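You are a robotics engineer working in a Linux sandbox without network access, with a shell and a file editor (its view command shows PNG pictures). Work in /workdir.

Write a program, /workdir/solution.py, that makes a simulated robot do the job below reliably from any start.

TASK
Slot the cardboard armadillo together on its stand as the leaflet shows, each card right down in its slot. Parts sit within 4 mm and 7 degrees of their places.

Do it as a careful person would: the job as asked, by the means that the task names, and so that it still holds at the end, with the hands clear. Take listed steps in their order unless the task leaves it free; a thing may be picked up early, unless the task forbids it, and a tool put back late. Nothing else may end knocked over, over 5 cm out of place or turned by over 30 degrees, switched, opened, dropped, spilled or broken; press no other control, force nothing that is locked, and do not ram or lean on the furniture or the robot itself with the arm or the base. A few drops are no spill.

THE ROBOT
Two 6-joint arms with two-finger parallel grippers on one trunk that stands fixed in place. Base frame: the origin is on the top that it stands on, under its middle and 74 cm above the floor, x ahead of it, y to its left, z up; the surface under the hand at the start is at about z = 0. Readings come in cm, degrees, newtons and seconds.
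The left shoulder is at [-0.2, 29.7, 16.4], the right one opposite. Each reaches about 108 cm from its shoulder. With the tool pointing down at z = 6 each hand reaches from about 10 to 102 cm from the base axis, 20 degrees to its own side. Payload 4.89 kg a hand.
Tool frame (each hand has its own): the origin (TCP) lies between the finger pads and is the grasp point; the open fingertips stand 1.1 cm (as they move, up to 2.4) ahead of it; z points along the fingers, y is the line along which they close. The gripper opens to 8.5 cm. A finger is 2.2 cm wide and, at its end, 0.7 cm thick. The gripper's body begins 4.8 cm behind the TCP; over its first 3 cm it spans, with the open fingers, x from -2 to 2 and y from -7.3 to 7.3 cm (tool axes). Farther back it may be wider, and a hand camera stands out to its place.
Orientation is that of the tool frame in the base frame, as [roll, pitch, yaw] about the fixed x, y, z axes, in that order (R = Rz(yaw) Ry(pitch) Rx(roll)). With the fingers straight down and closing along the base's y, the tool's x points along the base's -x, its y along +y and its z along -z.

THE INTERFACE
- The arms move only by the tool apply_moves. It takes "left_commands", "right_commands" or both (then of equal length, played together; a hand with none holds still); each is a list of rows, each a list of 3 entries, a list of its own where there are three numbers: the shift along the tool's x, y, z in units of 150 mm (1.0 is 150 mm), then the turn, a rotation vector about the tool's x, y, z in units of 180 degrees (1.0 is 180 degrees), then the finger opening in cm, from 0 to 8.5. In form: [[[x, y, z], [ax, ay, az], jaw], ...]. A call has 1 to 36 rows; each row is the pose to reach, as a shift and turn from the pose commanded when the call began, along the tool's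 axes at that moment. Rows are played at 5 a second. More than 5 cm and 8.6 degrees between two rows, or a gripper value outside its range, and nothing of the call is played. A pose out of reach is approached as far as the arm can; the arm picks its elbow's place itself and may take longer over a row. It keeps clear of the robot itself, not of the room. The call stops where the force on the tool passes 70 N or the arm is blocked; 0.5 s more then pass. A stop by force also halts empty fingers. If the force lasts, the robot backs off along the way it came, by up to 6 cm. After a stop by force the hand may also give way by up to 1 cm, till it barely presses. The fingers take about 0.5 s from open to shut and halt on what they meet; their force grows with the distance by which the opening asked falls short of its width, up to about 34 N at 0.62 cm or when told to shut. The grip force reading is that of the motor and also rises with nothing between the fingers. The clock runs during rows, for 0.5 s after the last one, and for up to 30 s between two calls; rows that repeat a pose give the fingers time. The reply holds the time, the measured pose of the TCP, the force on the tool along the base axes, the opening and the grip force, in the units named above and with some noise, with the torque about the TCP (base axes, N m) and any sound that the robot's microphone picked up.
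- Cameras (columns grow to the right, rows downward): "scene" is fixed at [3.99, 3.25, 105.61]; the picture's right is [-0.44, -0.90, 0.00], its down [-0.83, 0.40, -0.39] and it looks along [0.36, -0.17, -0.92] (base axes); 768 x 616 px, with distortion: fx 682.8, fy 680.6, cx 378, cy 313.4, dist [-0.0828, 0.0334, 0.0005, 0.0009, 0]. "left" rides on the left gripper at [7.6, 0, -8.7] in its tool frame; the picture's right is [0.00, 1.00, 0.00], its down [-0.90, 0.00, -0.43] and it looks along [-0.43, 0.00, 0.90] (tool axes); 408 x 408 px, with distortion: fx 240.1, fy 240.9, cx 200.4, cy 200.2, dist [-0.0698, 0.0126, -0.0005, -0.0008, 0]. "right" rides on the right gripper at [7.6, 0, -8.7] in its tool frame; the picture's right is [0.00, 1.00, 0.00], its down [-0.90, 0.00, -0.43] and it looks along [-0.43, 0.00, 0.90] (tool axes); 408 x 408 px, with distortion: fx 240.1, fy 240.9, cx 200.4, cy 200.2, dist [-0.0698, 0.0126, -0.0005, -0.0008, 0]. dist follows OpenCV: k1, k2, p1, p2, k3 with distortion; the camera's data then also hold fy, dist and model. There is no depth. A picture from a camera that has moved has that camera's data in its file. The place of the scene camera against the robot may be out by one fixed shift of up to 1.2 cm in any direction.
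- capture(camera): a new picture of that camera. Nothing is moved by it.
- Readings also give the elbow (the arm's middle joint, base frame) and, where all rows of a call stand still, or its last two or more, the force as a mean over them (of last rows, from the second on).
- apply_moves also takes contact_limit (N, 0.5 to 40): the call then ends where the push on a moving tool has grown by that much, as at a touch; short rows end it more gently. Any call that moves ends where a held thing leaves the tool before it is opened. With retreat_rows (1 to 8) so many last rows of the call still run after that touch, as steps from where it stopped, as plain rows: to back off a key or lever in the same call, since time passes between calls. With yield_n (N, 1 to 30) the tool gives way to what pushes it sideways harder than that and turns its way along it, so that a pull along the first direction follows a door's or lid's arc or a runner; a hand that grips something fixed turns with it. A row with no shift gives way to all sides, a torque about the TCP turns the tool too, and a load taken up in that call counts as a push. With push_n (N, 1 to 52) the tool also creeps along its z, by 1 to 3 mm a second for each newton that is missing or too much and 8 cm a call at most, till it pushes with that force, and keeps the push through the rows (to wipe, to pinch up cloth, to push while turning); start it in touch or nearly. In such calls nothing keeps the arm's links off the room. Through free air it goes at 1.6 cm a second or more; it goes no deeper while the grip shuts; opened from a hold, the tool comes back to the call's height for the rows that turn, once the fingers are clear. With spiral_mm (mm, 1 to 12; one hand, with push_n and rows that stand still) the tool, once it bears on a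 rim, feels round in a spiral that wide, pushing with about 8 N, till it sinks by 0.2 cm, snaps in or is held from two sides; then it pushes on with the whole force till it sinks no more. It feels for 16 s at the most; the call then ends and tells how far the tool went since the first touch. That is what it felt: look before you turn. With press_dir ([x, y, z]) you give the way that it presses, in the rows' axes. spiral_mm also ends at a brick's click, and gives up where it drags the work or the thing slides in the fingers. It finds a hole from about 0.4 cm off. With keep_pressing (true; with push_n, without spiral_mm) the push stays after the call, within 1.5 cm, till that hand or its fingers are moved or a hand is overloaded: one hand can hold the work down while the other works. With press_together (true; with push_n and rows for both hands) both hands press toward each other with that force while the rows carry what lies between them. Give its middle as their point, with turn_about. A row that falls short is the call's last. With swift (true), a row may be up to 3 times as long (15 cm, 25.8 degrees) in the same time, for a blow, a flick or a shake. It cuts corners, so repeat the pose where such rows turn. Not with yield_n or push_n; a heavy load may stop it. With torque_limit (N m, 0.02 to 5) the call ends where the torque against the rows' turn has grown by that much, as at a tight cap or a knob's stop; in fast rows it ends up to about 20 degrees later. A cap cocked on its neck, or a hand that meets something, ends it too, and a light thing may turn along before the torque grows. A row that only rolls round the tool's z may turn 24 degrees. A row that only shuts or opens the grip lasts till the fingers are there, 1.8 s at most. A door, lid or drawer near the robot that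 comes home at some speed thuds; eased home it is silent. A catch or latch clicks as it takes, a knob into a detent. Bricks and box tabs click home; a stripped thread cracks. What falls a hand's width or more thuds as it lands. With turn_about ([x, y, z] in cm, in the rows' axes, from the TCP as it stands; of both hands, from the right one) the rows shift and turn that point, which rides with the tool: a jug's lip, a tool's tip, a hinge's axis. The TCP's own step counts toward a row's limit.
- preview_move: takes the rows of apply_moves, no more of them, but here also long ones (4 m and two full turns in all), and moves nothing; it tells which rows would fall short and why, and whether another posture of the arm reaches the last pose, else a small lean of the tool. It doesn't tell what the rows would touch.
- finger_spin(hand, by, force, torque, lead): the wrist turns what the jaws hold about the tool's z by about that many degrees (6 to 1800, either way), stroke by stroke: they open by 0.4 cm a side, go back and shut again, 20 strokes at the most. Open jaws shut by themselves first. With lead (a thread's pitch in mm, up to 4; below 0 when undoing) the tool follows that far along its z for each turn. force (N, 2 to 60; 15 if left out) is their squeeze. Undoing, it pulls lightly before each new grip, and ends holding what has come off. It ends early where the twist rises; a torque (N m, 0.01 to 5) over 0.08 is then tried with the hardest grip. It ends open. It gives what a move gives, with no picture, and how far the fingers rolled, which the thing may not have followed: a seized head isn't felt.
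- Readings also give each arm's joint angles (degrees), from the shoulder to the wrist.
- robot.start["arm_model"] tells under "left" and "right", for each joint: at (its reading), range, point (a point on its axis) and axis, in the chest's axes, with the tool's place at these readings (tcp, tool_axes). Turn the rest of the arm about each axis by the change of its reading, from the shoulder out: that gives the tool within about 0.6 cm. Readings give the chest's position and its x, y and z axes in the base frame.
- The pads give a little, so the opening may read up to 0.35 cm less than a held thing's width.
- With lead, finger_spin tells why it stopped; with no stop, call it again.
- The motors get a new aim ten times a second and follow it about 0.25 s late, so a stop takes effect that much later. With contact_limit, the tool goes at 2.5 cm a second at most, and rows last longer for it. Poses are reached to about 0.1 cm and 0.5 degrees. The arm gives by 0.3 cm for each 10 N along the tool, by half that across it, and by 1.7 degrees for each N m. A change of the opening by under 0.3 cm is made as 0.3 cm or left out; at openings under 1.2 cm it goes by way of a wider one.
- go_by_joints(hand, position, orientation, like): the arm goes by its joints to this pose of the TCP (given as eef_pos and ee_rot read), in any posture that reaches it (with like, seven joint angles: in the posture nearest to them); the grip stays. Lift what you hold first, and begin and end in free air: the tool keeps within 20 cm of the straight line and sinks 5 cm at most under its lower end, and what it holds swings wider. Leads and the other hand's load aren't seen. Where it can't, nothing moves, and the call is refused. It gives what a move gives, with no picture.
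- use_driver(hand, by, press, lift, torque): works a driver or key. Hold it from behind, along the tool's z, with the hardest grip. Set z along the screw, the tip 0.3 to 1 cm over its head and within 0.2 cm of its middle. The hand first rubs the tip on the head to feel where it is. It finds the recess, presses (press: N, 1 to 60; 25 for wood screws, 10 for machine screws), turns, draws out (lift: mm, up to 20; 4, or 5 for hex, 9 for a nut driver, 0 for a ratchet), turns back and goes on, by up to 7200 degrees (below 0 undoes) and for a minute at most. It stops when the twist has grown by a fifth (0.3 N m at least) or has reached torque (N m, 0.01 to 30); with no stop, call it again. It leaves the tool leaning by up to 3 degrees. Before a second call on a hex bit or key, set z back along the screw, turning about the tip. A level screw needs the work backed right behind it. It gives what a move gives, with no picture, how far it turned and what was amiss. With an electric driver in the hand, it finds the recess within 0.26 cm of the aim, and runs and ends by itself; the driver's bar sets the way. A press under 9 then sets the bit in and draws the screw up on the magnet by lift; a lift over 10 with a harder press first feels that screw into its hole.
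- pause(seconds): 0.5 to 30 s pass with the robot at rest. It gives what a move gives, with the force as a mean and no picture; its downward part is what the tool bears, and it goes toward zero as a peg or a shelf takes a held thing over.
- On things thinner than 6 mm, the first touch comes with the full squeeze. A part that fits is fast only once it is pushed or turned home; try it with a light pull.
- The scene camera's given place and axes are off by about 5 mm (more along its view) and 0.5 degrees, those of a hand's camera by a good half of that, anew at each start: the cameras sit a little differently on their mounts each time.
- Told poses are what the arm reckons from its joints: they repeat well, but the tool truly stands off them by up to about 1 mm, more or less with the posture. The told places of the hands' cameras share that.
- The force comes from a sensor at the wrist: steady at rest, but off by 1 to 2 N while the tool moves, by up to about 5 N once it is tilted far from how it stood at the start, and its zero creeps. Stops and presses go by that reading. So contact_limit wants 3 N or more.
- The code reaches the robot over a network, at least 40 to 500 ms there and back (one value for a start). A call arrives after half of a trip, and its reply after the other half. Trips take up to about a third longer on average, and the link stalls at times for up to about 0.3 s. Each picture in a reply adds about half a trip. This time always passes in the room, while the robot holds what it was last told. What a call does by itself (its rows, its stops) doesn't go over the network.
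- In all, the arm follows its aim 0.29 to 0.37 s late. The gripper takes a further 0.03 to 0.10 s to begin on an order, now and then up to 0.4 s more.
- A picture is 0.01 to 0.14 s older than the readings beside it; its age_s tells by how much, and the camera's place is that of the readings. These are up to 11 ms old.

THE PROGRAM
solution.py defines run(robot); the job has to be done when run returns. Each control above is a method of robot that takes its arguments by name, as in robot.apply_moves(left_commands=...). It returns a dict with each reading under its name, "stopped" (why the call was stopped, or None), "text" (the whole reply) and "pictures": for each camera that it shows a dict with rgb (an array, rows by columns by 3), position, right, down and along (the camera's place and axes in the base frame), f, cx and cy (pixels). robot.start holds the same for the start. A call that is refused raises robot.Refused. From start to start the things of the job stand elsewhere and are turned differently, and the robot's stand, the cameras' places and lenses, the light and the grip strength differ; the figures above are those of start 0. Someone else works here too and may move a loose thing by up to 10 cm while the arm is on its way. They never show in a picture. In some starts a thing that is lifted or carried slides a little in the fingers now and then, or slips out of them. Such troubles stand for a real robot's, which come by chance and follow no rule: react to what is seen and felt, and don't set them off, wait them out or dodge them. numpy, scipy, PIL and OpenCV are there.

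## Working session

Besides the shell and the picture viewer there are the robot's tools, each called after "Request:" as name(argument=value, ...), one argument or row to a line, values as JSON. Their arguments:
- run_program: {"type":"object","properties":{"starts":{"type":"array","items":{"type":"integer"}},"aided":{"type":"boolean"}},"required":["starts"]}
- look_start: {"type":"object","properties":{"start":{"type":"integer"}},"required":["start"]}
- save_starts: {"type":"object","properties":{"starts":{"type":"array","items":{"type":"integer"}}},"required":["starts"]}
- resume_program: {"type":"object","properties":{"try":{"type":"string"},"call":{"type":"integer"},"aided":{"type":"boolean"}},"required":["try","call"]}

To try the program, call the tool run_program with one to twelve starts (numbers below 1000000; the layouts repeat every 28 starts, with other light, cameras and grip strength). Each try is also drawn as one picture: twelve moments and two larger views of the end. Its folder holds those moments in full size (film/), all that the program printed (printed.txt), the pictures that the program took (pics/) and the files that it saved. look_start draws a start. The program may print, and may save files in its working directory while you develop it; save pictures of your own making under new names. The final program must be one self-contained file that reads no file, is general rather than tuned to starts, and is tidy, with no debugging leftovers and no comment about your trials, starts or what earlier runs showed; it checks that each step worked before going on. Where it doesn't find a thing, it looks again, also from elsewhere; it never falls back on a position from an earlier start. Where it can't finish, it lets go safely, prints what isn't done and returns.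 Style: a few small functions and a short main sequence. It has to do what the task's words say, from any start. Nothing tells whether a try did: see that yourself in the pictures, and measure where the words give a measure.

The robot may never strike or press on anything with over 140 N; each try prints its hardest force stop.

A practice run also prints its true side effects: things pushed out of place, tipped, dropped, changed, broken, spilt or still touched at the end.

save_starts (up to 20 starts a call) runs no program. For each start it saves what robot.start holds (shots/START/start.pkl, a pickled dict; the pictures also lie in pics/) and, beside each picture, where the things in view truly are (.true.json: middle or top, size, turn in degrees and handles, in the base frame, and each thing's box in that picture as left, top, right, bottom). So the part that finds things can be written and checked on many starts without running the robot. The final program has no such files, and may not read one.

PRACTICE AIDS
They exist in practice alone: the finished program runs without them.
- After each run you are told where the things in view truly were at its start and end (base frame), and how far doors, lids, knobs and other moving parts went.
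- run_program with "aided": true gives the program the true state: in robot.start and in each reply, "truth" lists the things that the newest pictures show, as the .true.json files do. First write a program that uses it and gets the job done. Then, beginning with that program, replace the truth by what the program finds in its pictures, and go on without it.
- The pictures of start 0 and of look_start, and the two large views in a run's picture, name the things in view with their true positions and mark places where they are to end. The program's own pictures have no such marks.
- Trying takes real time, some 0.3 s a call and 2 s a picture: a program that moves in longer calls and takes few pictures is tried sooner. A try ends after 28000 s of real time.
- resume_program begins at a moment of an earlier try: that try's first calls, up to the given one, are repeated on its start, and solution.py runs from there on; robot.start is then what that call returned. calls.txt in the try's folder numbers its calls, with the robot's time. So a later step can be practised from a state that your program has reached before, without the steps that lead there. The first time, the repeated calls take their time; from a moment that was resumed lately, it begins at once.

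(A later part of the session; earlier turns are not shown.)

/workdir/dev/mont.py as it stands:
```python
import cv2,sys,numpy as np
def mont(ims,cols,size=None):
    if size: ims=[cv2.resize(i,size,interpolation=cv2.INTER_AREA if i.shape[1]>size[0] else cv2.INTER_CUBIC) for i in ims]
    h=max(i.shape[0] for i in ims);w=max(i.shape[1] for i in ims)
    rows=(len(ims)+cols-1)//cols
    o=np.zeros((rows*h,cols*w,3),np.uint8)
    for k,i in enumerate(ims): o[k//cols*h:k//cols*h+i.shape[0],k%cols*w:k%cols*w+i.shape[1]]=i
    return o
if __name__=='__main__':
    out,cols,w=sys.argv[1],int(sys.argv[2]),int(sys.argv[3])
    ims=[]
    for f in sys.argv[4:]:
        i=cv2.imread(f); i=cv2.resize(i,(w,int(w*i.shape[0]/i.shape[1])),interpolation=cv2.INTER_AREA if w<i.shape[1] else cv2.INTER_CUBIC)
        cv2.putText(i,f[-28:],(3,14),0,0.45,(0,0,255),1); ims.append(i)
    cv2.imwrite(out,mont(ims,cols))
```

View /workdir/view/a.png

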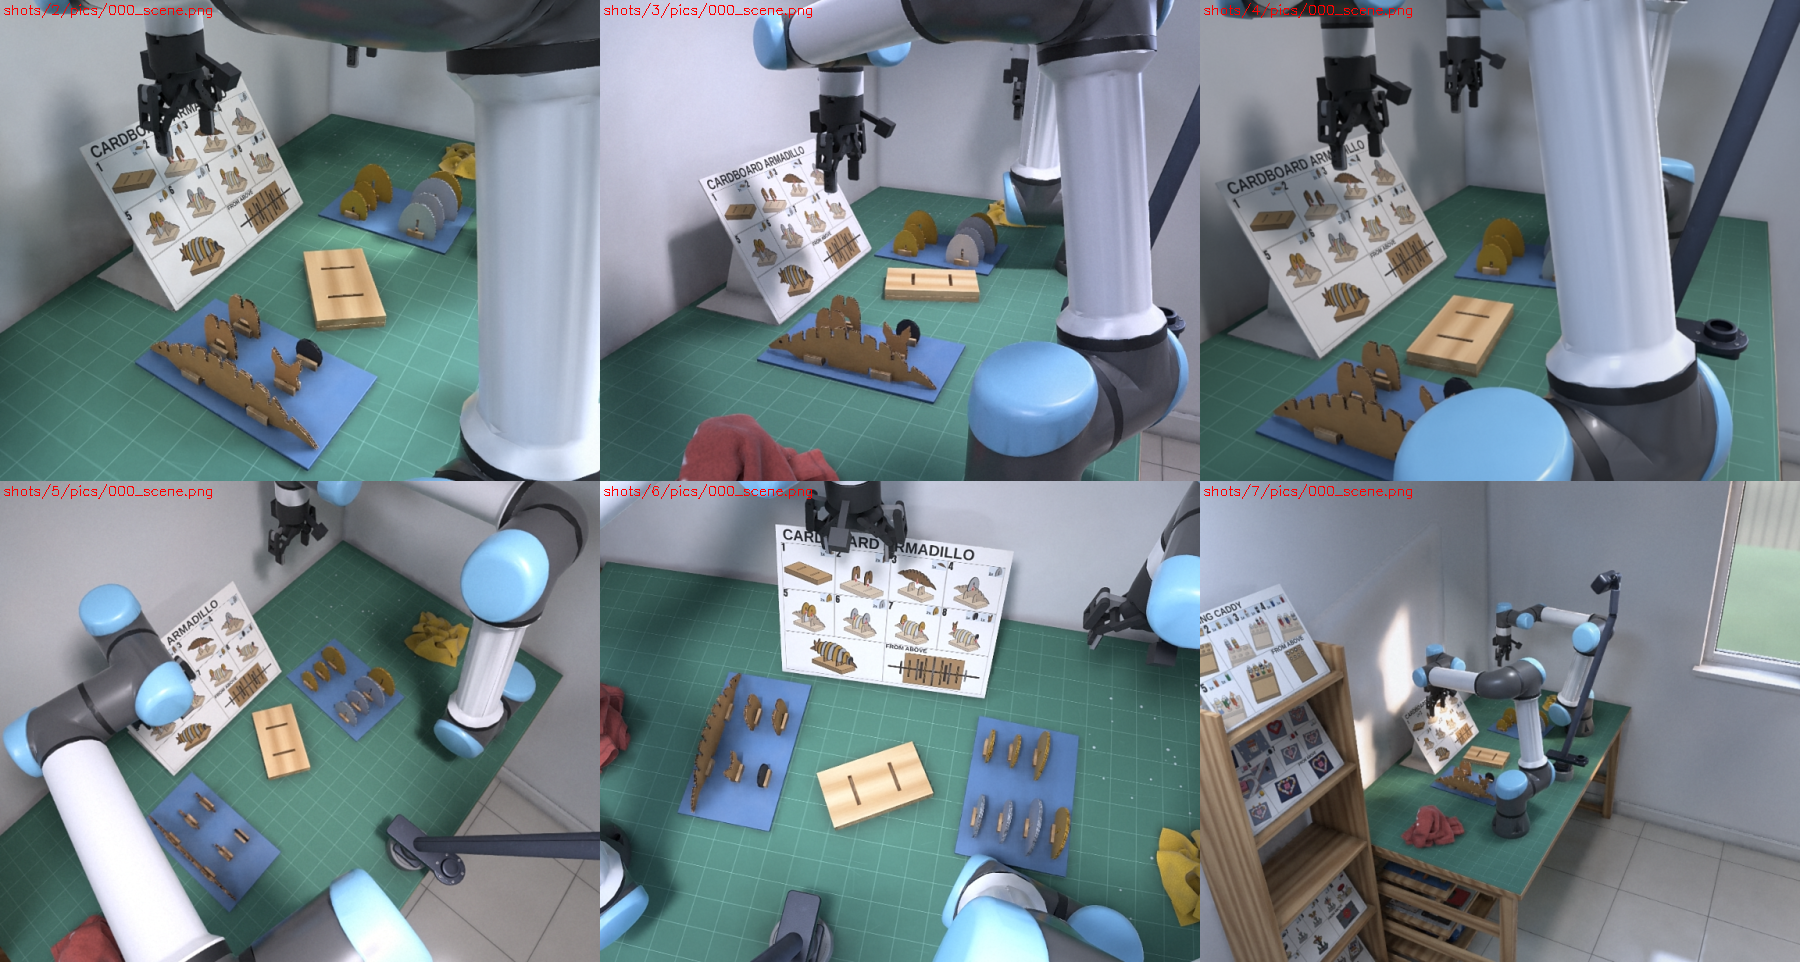

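View /workdir/view/b.png

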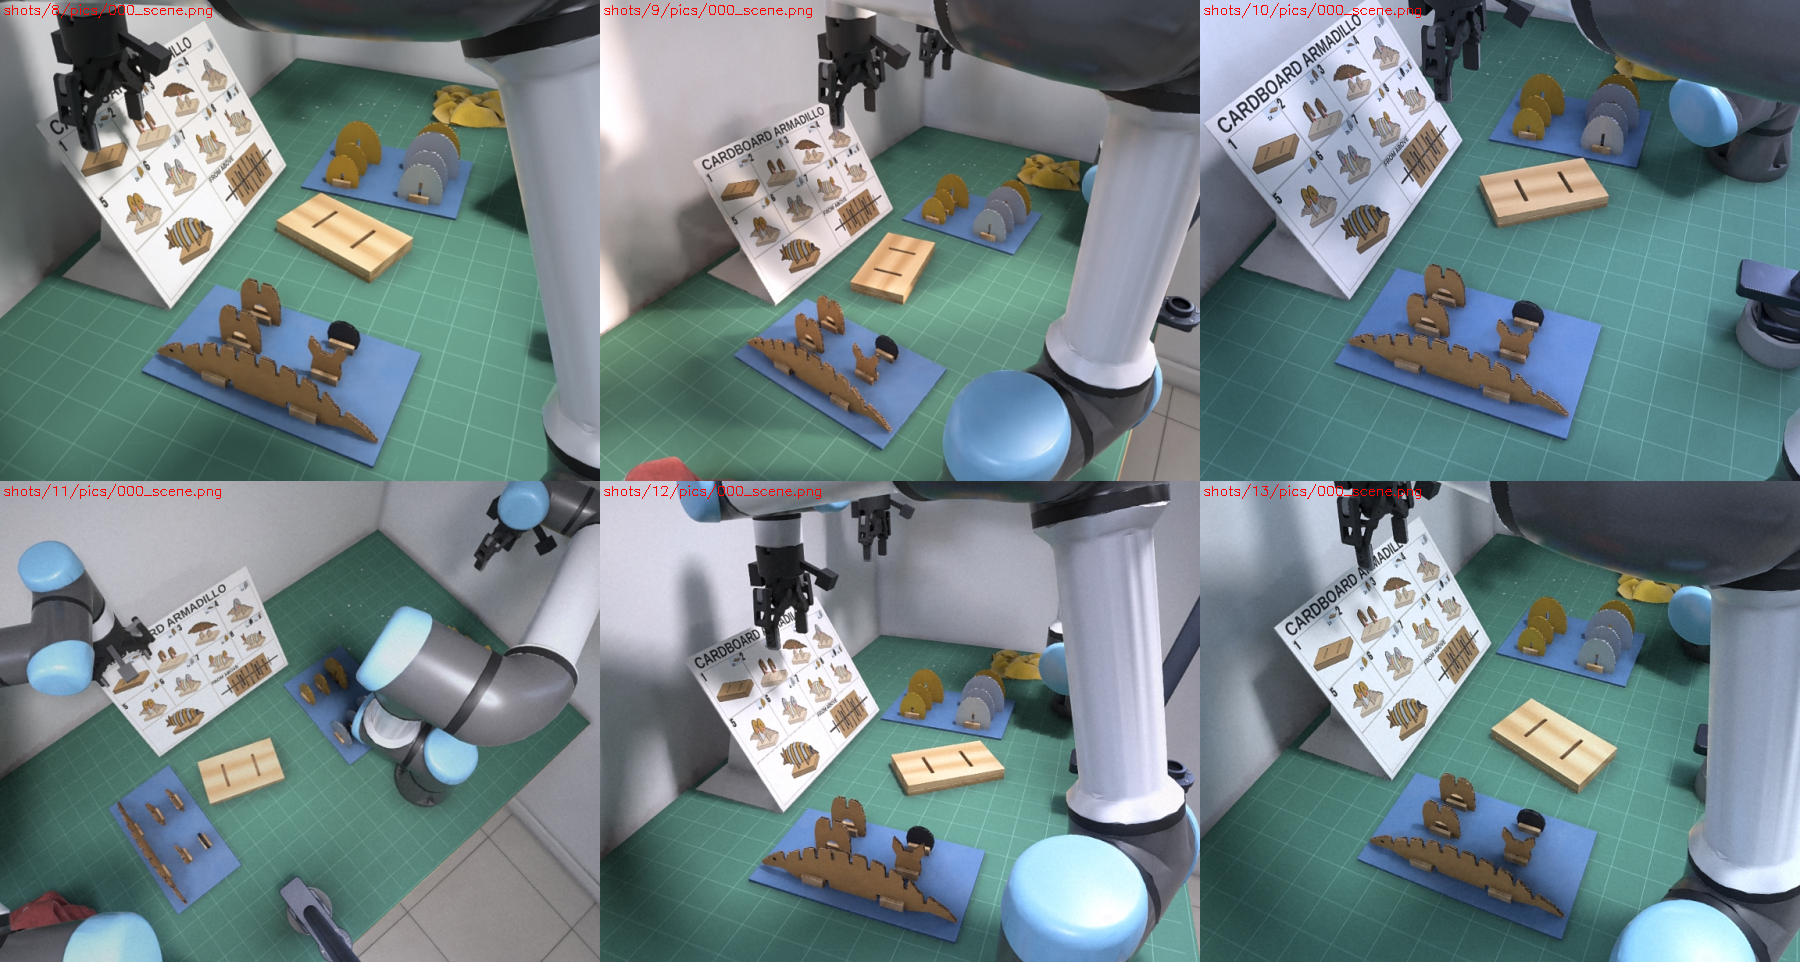

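```bash
cd /workdir; python3 - <<'E'
import json,pickle,numpy as np,cv2
for s in range(28):
    th={}
    for c in ['scene','left','right']:
        for t in json.load(open(f'shots/{s}/pics/000_{c}.true.json'))['things']:
            th[(t['name'],tuple(t['centre']))]=t
    o=[]
    for n in ['slotted stand','band board','body board','long body card','armadillo leaflet']:
        for k,t in th.items():
            if t['name']==n: o.append(f"{n[:6]} {t['centre'][0]:5.1f},{t['centre'][1]:5.1f} y{t['yaw']:5.0f}")
    print(s,' | '.join(o), {t['name'] for t in th.values()}-{'slotted stand','band board','body board','long body card','armadillo leaflet','black tail ring','ear card','large gold band','large silver band','leg card','small gold band','small silver band'})
i=cv2.imread('shots/6/pics/000_scene.png')[40:290,210:540]
cv2.imwrite('view/a.png',cv2.resize(i,None,fx=5,fy=5,interpolation=cv2.INTER_CUBIC))
E
python3 dev/mont.py view/b.png 4 480 $(for i in 14 15 16 17 18 19 20 21 22 23 24 25; do echo shots/$i/pics/000_scene.png; done)
```

```text
0 slotte  36.2, -6.2 y  159 | band b  34.0,-29.9 y  -98 | long b  32.9, 29.5 y  177 | armadi  61.0, -2.0 y  -90 {'yellow duster'}
1 slotte  35.3,  0.9 y    4 | band b  39.4,-27.6 y  -92 | body b  38.0, 25.0 y  -90 | long b  37.9, 31.0 y -180 | armadi  66.2, -1.8 y  -90 set()
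2 slotte  35.4, -4.9 y  -53 | band b  37.0,-35.1 y  -91 | body b  38.0, 18.1 y  -94 | long b  38.3, 24.1 y  176 | armadi  66.0, -7.0 y  -90 set()
3 slotte  35.7,-17.6 y -160 | body b  38.0, 11.6 y  -89 | long b  37.8, 17.6 y -179 | armadi  66.0,-12.0 y  -90 {'yellow duster'}
4 slotte  29.6, -2.1 y   96 | band b  29.2,-33.7 y  -81 | body b  28.0, 20.0 y  -90 | long b  27.9, 26.0 y -180 | armadi  56.4, -8.3 y  -89 set()
5 slotte  41.9, -0.7 y  -33 | band b  39.7,-25.5 y  -96 | body b  37.9, 29.6 y  -89 | long b  37.7, 35.6 y -179 | armadi  66.0,  3.8 y  -89 set()
6 slotte  29.6, -6.1 y  -59 | band b  33.6,-33.0 y  -92 | body b  33.0, 20.0 y  -90 | long b  32.9, 26.0 y -180 | armadi  60.9, -2.7 y  -88 set()
7 slotte  35.9,  2.1 y -174 | band b  32.9,-30.9 y  -95 | body b  32.7, 23.6 y  -92 | long b  32.8, 29.6 y  178 | armadi  60.2,  2.3 y  -91 set()
8 slotte  39.3,-11.6 y  -19 | band b  37.9,-33.6 y  -88 | body b  37.6, 15.7 y  -93 | long b  37.8, 21.7 y  177 | armadi  66.2, -7.7 y  -89 set()
9 slotte  43.1,  2.6 y  100 | band b  38.0,-25.0 y  -90 | body b  37.6, 29.5 y  -93 | long b  37.8, 35.5 y  177 | armadi  66.0,  3.0 y  -90 set()
10 slotte  38.3,-17.9 y   37 | band b  39.0,-40.6 y  -88 | body b  38.0, 15.0 y  -90 | long b  37.9, 21.0 y -180 | armadi  66.7, -7.1 y  -90 set()
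11 slotte  35.5, -7.3 y -109 | body b  33.0, 15.0 y  -90 | long b  32.9, 21.0 y -180 | armadi  61.4,-14.1 y  -90 {'yellow duster'}
12 slotte  29.3, -3.9 y   37 | band b  35.5,-29.5 y  -90 | body b  33.0, 25.0 y  -90 | long b  32.9, 31.0 y  180 | armadi  61.2, -2.6 y  -91 set()
13 slotte  29.5,  1.4 y  160 | band b  35.0,-29.9 y  -91 | long b  32.9, 31.0 y -180 | armadi  61.0, -2.0 y  -90 {'yellow duster'}
14 slotte  34.6, -0.8 y  123 | band b  32.9,-28.3 y  -85 | body b  32.9, 23.7 y  -93 | long b  33.1, 29.7 y  177 | armadi  61.0, -2.0 y  -90 set()
15 slotte  33.4,-14.3 y  -74 | body b  32.7, 15.3 y  -92 | long b  32.9, 21.3 y  178 | armadi  61.0,-12.0 y  -90 {'yellow duster'}
16 slotte  29.5,  0.8 y -163 | band b  27.9,-35.3 y  -88 | long b  27.9, 26.0 y  180 | armadi  55.1, -7.8 y  -91 set()
17 slotte  33.1, -4.9 y   16 | band b  35.3,-30.7 y  -88 | long b  32.9, 31.0 y -180 | armadi  60.6,  5.7 y  -88 {'yellow duster'}
18 slotte  35.9, -4.6 y  124 | band b  37.4,-36.0 y  -90 | body b  37.9, 20.3 y  -90 | long b  37.8, 26.3 y  180 | armadi  65.6, -0.5 y  -90 set()
19 slotte  29.5, -4.2 y  161 | band b  32.7,-29.1 y  -93 | body b  33.0, 25.0 y  -90 | long b  32.9, 31.0 y -180 | armadi  61.0, -2.0 y  -90 set()
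20 slotte  33.7,  2.5 y -158 | band b  33.5,-25.1 y  -89 | body b  32.2, 27.4 y  -99 | long b  33.1, 33.3 y  171 | armadi  61.0,  4.1 y  -90 set()
21 slotte  26.2, -8.8 y  -81 | band b  29.6,-33.3 y  -92 | body b  27.0, 18.8 y  -99 | long b  27.9, 24.8 y  171 | armadi  56.0, -7.0 y  -90 set()
22 slotte  34.3, -0.5 y  -88 | band b  39.2,-24.5 y  -92 | body b  38.0, 30.0 y  -90 | long b  37.9, 36.0 y -180 | armadi  66.4,  0.5 y  -89 set()
23 slotte  38.6,  0.7 y   99 | band b  34.2,-28.8 y  -87 | body b  33.0, 25.0 y  -90 | long b  32.9, 31.0 y -180 | armadi  61.0, -2.0 y  -90 set()
24 slotte  28.9, -6.1 y -124 | band b  29.3,-32.4 y  -90 | body b  28.0, 20.0 y  -90 | long b  27.9, 26.0 y -180 | armadi  56.0, -7.0 y  -90 set()
25 slotte  29.6, -6.6 y -140 | band b  29.6,-33.0 y  -83 | body b  27.8, 20.2 y  -95 | long b  28.2, 26.2 y  175 | armadi  56.0, -7.0 y  -90 set()
26 slotte  31.2, -6.7 y -160 | body b  33.0, 25.0 y  -90 | long b  32.9, 31.0 y -180 | armadi  61.1,  4.0 y  -89 set()
27 slotte  34.5,-10.8 y   -6 | band b  39.5,-35.0 y  -91 | body b  38.0, 20.0 y  -90 | long b  37.9, 26.0 y  180 | armadi  65.0, -7.7 y  -90 set()
```

View /workdir/view/a.png

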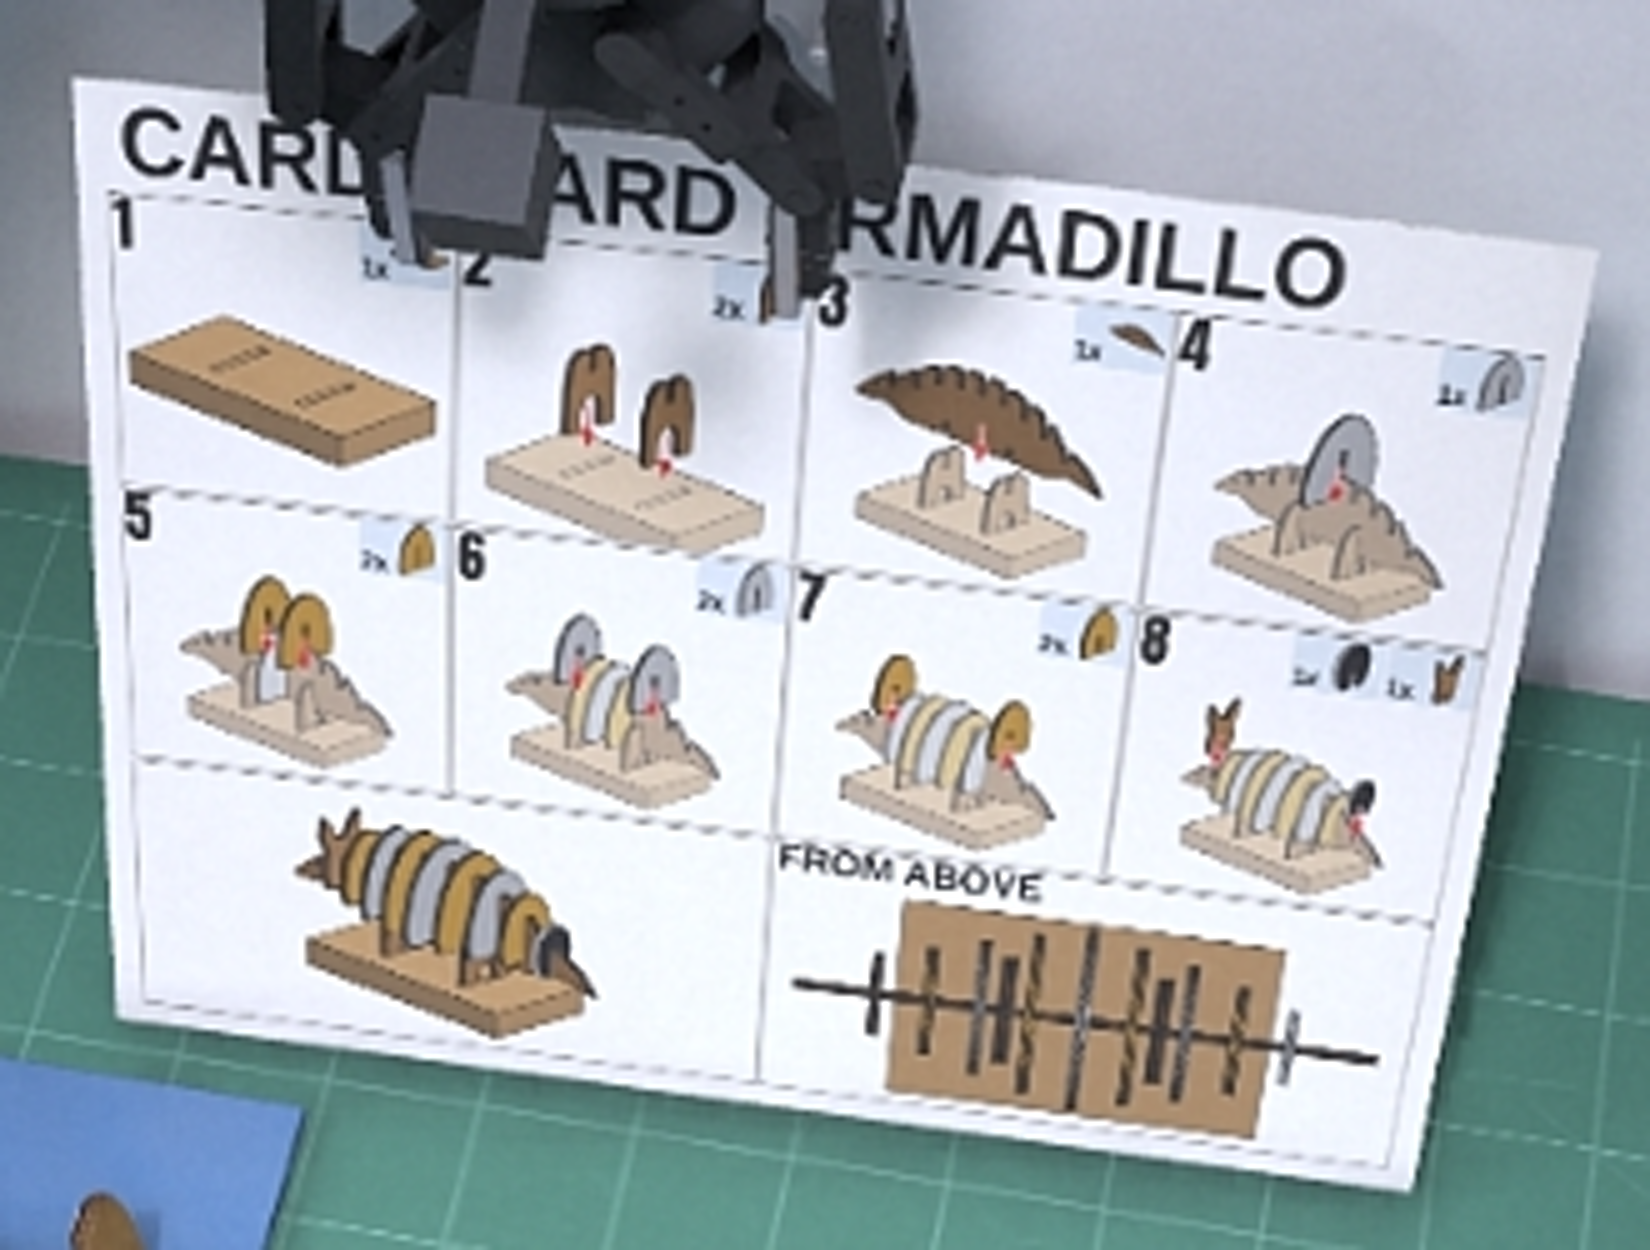

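View /workdir/view/b.png

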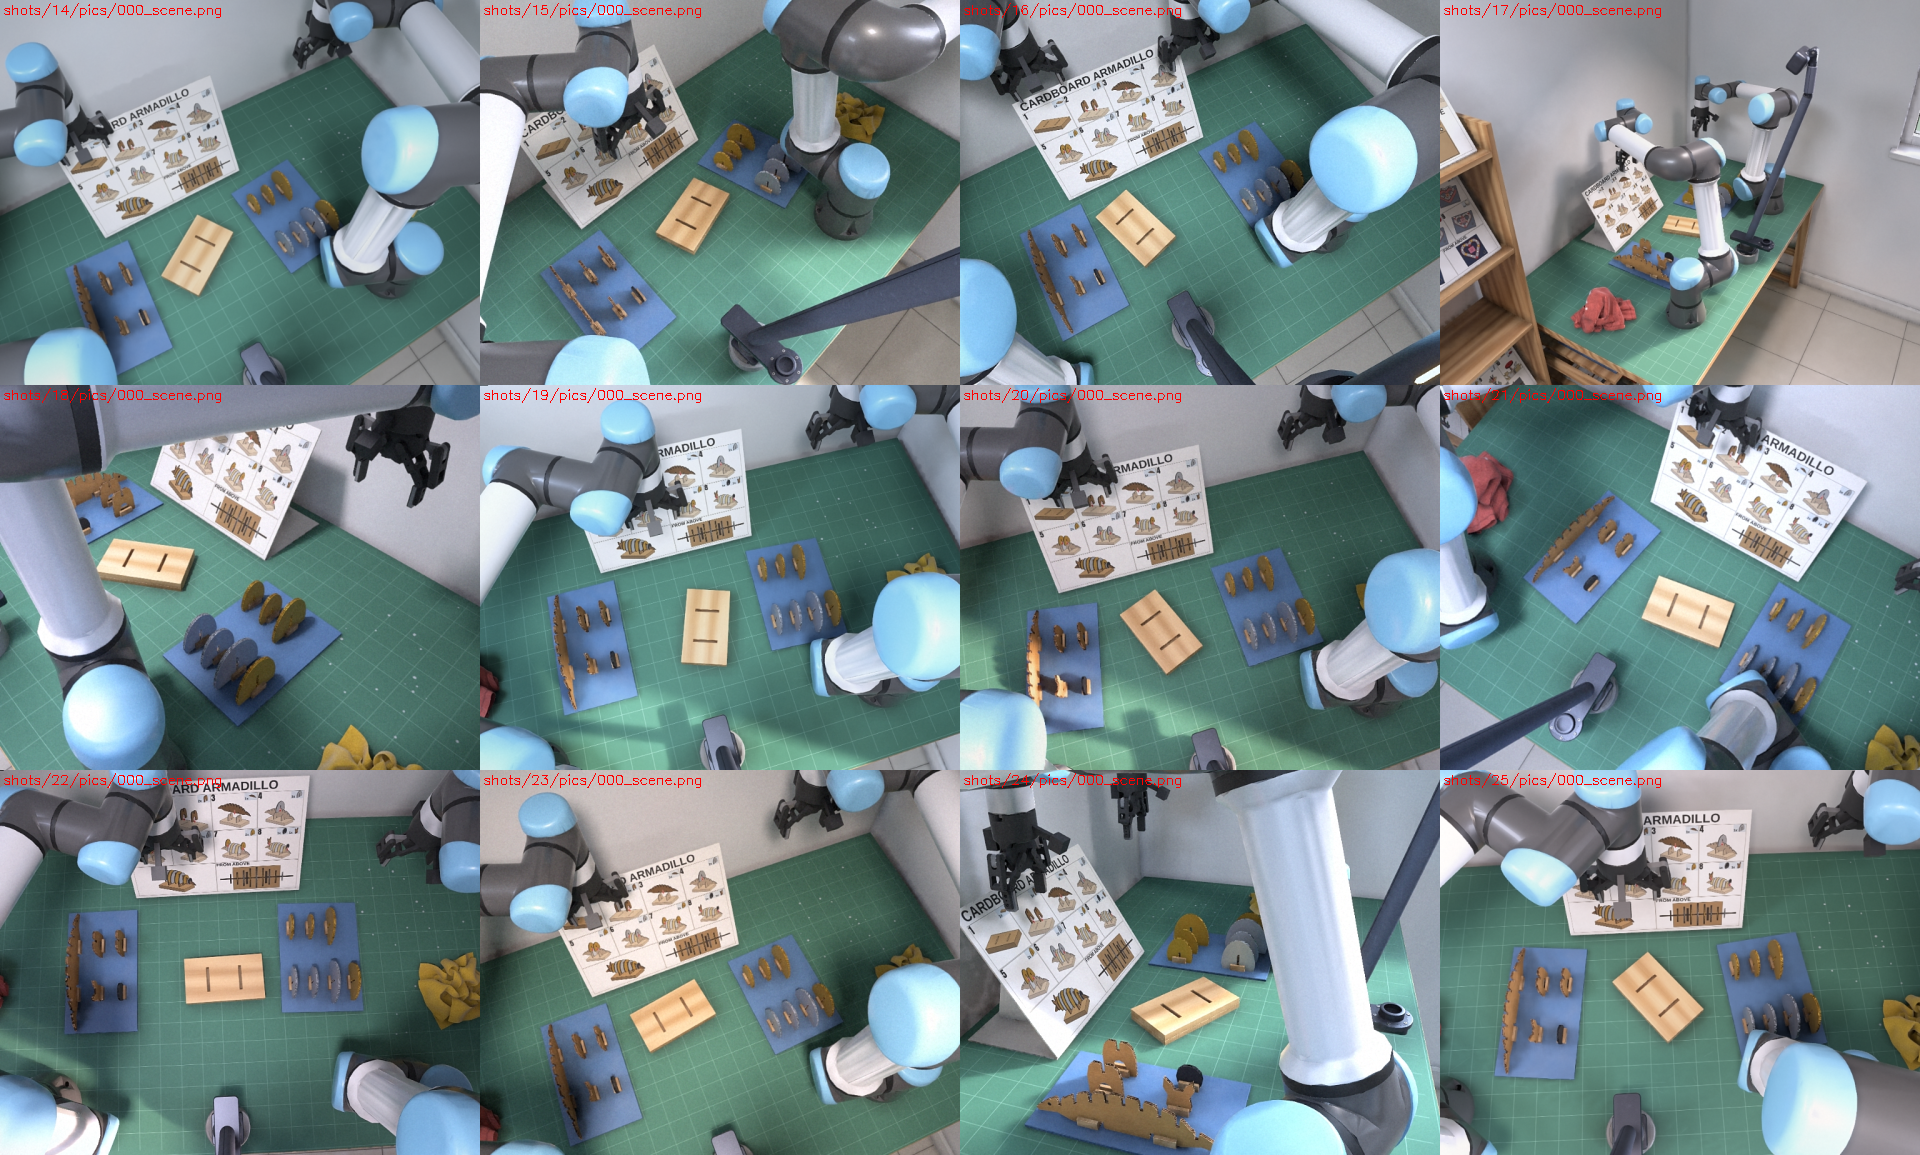

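```bash
cd /workdir; cat > dev/base.py <<'E'
import pickle, time, os
import numpy as np
from scipy.spatial.transform import Rotation as Rot

CAM = np.array([7.6, 0, -8.7])
ALONG = np.array([-0.43, 0, 0.903])

def down(yaw, lean=0.0):
    """yaw: direction in which the camera looks; lean: fingers tipped that way"""
    return (Rot.from_euler('z', yaw, degrees=True) * Rot.from_euler('y', 180 - lean, degrees=True)).as_matrix()

class Bot:
    def __init__(s, robot):
        s.r = robot; s.last = robot.start; s.jaw = {'left': 8.5, 'right': 8.5}; s.log = []
    def pose(s, h):
        return np.array(s.last[h + '_eef_pos'], float), Rot.from_euler('xyz', s.last[h + '_ee_rot'], degrees=True).as_matrix()
    def go(s, h, p, R=None, jaw=None, step=4.0, **kw):
        if jaw is not None: s.jaw[h] = jaw
        while True:
            p0, R0 = s.pose(h)
            if R is None: R = R0
            d = R0.T @ (np.array(p) - p0); w = Rot.from_matrix(R0.T @ R).as_rotvec()
            n = int(max(1, np.ceil(np.linalg.norm(d) / step), np.ceil(np.degrees(np.linalg.norm(w)) / 8)))
            rows = [[(d * k / n / 15).tolist(), (w * k / n / np.pi).tolist(), s.jaw[h]] for k in range(1, min(n, 35) + 1)]
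            rows.append(rows[-1])
            s.last = s.r.apply_moves(**{h + '_commands': rows}, **kw)
            if s.last['stopped']: print('STOP', s.last['stopped'])
            if n <= 35 or s.last['stopped']: return s.last
    def snap(s, h, tag=''):
        r = s.r.capture(camera=h)
        s.log.append(dict(tag=tag, cam=h, pic=r['pictures'][h], reply={k: v for k, v in r.items() if k != 'pictures'}, last={k: v for k, v in s.last.items() if k != 'pictures'}))
        return r
    def aim(s, h, target, dist, yaw, lean):
        R = down(yaw, lean)
        p = np.array(target) - R @ ALONG * dist - R @ CAM
        return p, R
    def save(s):
        pickle.dump(s.log, open('log.pkl', 'wb'))
E
cat dev/base.py > solution.py; cat >> solution.py <<'E'

def run(robot):
    b = Bot(robot)
    print(os.getcwd(), __file__ if '__file__' in globals() else None)
    print(robot.start.keys())
    print(robot.start.get('truth'))
    t=time.time()
    r = b.go('left', [38, 22, 30], down(0))
    print(time.time()-t, r.keys(), r['pictures'].keys()); print(r['text'])
    t=time.time()
    r = b.snap('left'); print(time.time()-t, r.keys()); print(r['text'])
    b.go('right', [38, -28, 30], down(0)); b.snap('right')
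    # body from its outer side
    for x in (46, 38, 30):
        p, R = b.aim('left', [x, 31, 4], 16, -90, 30)
        b.go('left', [p[0], p[1], 22], R); b.go('left', p, R); b.snap('left'); print(p, b.pose('left')[0])
    b.go('left', [38, 30, 25])
    for tg in ([44, 19.5, 4], [32, 19.5, 4]):
        p, R = b.aim('left', tg, 17, 90, 25)
        if tg[0] == 44: b.go('left', [40, 20, 25], down(0))
        b.go('left', [p[0], p[1], 22], R); b.go('left', p, R); b.snap('left'); print(p, b.pose('left')[0])
    b.go('left', [35, 10, 25], down(0))
    p, R = b.aim('left', [35.3, 0.9, 2.4], 17, 0, -25)
    b.go('left', p, R); b.snap('left')
    b.go('left', [35, 30, 30], down(0))
    for tg in ([46.7, -20.6, 4], [32.7, -20.1, 4]):
        p, R = b.aim('right', tg, 18, -90, 20)
        p[2] = max(p[2], 12)
        b.go('right', [p[0], p[1], 22], R); b.go('right', p, R); b.snap('right'); print(p, b.pose('right')[0])
    b.save()
E
```

```text
(no output)
```

Request:
run_program(
  starts=[1],
  aided=true,
)

```text
start 1: the program ran to its end; ended at 47 s after 31 calls; force stops 0; side effects: none; picture: runs/004_start1/film.png
truly, at the start (base frame, cm): slotted stand middle [35.3, 0.9, 1.2], turned 4.0 degrees; leg card middle [44.0, 25.0, 4.0], turned -90.0 degrees; leg card middle [44.0, 19.5, 4.0], turned -90.0 degrees; small gold band middle [46.7, -20.6, 3.7], turned -92.0 degrees; small silver band middle [32.5, -24.9, 4.4], turned -92.0 degrees; large gold band middle [46.3, -30.2, 4.8], turned -92.0 degrees; large silver band middle [32.3, -29.7, 5.0], turned -92.0 degrees; large gold band middle [32.1, -34.5, 4.8], turned -92.0 degrees; small silver band middle [32.7, -20.1, 4.4], turned -92.0 degrees; small gold band middle [46.5, -25.4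, 3.7], turned -92.0 degrees; ear card middle [32.0, 25.0, 3.9], turned -90.0 degrees; black tail ring middle [32.0, 19.5, 2.9], turned -90.0 degrees; long body card middle [37.9, 31.0, 4.3], turned -180.0 degrees; armadillo leaflet middle [66.2, -1.8, 13.3], turned -90.0 degrees; band board middle [39.4, -27.6, 1.0], turned -92.0 degrees; body board middle [38.0, 25.0, 1.0], turned -90.0 degrees
truly, at the end (base frame, cm): slotted stand middle [35.3, 0.9, 1.2], turned 4.0 degrees; leg card middle [44.0, 25.0, 4.0], turned -90.0 degrees; leg card middle [44.0, 19.5, 4.0], turned -90.0 degrees; small gold band middle [46.7, -20.6, 3.7], turned -92.0 degrees; small silver band middle [32.5, -24.9, 4.4], turned -92.0 degrees; large gold band middle [46.3, -30.2, 4.8], turned -92.0 degrees; large silver band middle [32.3, -29.7, 5.0], turned -92.0 degrees; large gold band middle [32.1, -34.5, 4.8], turned -92.0 degrees; small silver band middle [32.7, -20.1, 4.4], turned -92.0 degrees; small gold band middle [46.5, -25.4, 3.7], turned -92.0 degrees; ear card middle [32.0, 25.0, 3.9], turned -90.0 degrees; black tail ring middle [32.0, 19.5, 2.9], turned -90.0 degrees; long body card middle [37.9, 31.0, 4.3], turned -180.0 degrees; band board middle [39.4, -27.6, 1.0], turned -92.0 degrees; body board middle [38.0, 25.0, 1.0], turned -90.0 degrees; armadillo leaflet middle [66.2, -1.8, 13.3], turned -90.0 degrees
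32.0, 25.0, 3.9], 'size': [0.5, 4.8, 6.6], 'yaw': -90.0, 'tilt': 0, 'foot_top_z': [0.6, 7.2]}, {'name': 'black tail ring', 'centre': [32.0, 19.5, 2.9], 'size': [0.5, 4.4, 4.6], 'yaw': -90.0, 'tilt': 0, 'foot_top_z': [0.6, 5.2]}, {'name': 'long body card', 'centre': [37.9, 31.0, 4.3], 'size': [29.8, 0.5, 7.4], 'yaw': -180.0, 'tilt': 0, 'foot_top_z': [0.6, 8.0]}, {'name': 'armadillo leaflet', 'centre': [66.2, -1.8, 13.3], 'size': [42.0, 19.3, 26.5], 'yaw': -90.0, 'tilt': 0, 'foot_top_z': [0.0, 26.5]}, {'name': 'band board', 'centre': [39.4, -27.6, 1.0], 'size': [20.0, 28.0, 2.0], 'yaw': -92.0, 'tilt': 0, 'foot_top_z': [0.0, 2.0]}, {'name': 'body board', 'centre': [38.0, 25.0, 1.0], 'size': [18.0, 31.0, 2.0], 'yaw': -90.0, 'tilt': 0, 'foot_top_z': [0.0, 2.0]}]
1.0730149745941162 dict_keys(['stopped', 'text', 'time', 'left_eef_pos', 'left_ee_rot', 'left_contact_force', 'left_torque', 'left_gripper_width', 'left_grasp_force', 'left_joint angles', 'left_elbow', 'right_eef_pos', 'right_ee_rot', 'right_contact_force', 'right_torque', 'right_gripper_width', 'right_grasp_force', 'right_joint angles', 'right_elbow', "left joints allow a turn about the tool's z of", 'chest position', 'chest axes', 'truth', 'pictures']) dict_keys([])
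time: 2.1
left_eef_pos: [38.02, 22.01, 29.97]
left_ee_rot: [-179.9, 0.0, -179.9]
left_contact_force: [0.2, 0.0, 0.1]
left_torque: [-0.03, 0.04, 0.0]
left_gripper_width: 8.52
left_grasp_force: 0.1
left_joint angles: [11.2, -19.0, 0.0, 112.6, 93.6, 89.9, 11.2]
left_elbow: [-7.69, 44.0, 56.59]
right_eef_pos: [56.84, -36.06, 24.82]
right_ee_rot: [-180.0, -0.1, -179.9]
right_contact_force: [0.3, -0.1, -0.2]
right_torque: [-0.01, 0.05, 0.0]
right_gripper_width: 8.52
right_grasp_force: 0.2
right_joint angles: [-8.5, 2.0, 0.0, 102.6, 104.5, 90.0, -8.6]
right_elbow: [7.6, -41.49, 58.88]
left joints allow a turn about the tool's z of: [180.0, -160.0]
chest position: [0.0, -0.01, 16.4]
chest axes: [[1.0, 0.0001, 0.0], [-0.0001, 1.0, 0.0], [0.0, 0.0, 1.0]]
0.4302854537963867 dict_keys(['stopped', 'text', 'taken', 'truth', 'pictures'])
taken
[46.         33.25046171  9.33791402] [46.01 33.23  9.42]
[38.         33.25046171  9.33791402] [38.01 33.24  9.39]
[30.         33.25046171  9.33791402] [30.   33.21 15.7 ]
[44.         16.9519952  10.15041239] [44.01 16.96 10.19]
[32.         16.9519952  10.15041239] [32.02 16.91 10.19]
[ 46.7        -17.88482287  12.        ] [ 46.73 -17.81  12.03]
[ 32.7        -17.38482287  12.        ] [ 32.7  -17.41  12.01]
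```

```bash
cd /workdir; ls -R runs/004_start1 | head -60; head -c 600 runs/004_start1/printed.txt; cat runs/004_start1/calls.txt | cut -c1-200 | head -40; python3 dev/mont.py view/a.png 3 612 $(ls runs/004_start1/pics/*.png | grep -v 000_)
```

```text
runs/004_start1:
calls.txt
film
film.png
log.pkl
pics
printed.txt
solution.py

runs/004_start1/film:
00_0s.png
01_8s.png
02_13s.png
03_13s.png
04_18s.png
05_25s.png
06_30s.png
07_35s.png
08_42s.png
09_42s.png
10_47s.png
11_47s.png

runs/004_start1/pics:
000_left.json
000_left.png
000_right.json
000_right.png
000_scene.json
000_scene.png
002_left.json
002_left.png
004_right.json
004_right.png
008_left.json
008_left.png
012_left.json
012_left.png
015_left.json
015_left.png
022_left.json
022_left.png
026_left.json
026_left.png
030_left.json
030_left.png
035_right.json
035_right.png
039_right.json
039_right.png
/workdir/runs/004_start1 solution.py
dict_keys(['stopped', 'text', 'time', 'left_eef_pos', 'left_ee_rot', 'left_contact_force', 'left_torque', 'left_gripper_width', 'left_grasp_force', 'left_joint angles', 'left_elbow', 'right_eef_pos', 'right_ee_rot', 'right_contact_force', 'right_torque', 'right_gripper_width', 'right_grasp_force', 'right_joint angles', 'right_elbow', 'chest position', 'chest axes', 'truth', 'pictures', 'arm_model'])
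[{'name': 'slotted stand', 'centre': [35.3, 0.9, 1.2], 'size': [19.0, 11.0, 2.4], 'yaw': 4.0, 'tilt': 0, 'foot_top_z': [0.0, 2.4]}, {'name': 'leg card', 'centre1 2.1 s apply_moves
2 2.2 s capture
3 4.4 s apply_moves
4 4.5 s capture
5 7.9 s apply_moves
6 9.6 s apply_moves
7 9.7 s capture
8 11.4 s apply_moves
9 13.2 s apply_moves
10 13.2 s capture
11 15.0 s apply_moves
12 16.4 s apply_moves
13 16.4 s capture
14 18.2 s apply_moves
15 21.6 s apply_moves
16 24.9 s apply_moves
17 26.5 s apply_moves
18 26.5 s capture
19 28.5 s apply_moves
20 30.1 s apply_moves
21 30.1 s capture
22 33.5 s apply_moves
23 35.5 s apply_moves
24 35.5 s capture
25 38.5 s apply_moves
26 42.1 s apply_moves
27 43.6 s apply_moves
28 43.7 s capture
29 45.7 s apply_moves
30 47.2 s apply_moves
31 47.3 s capture
```

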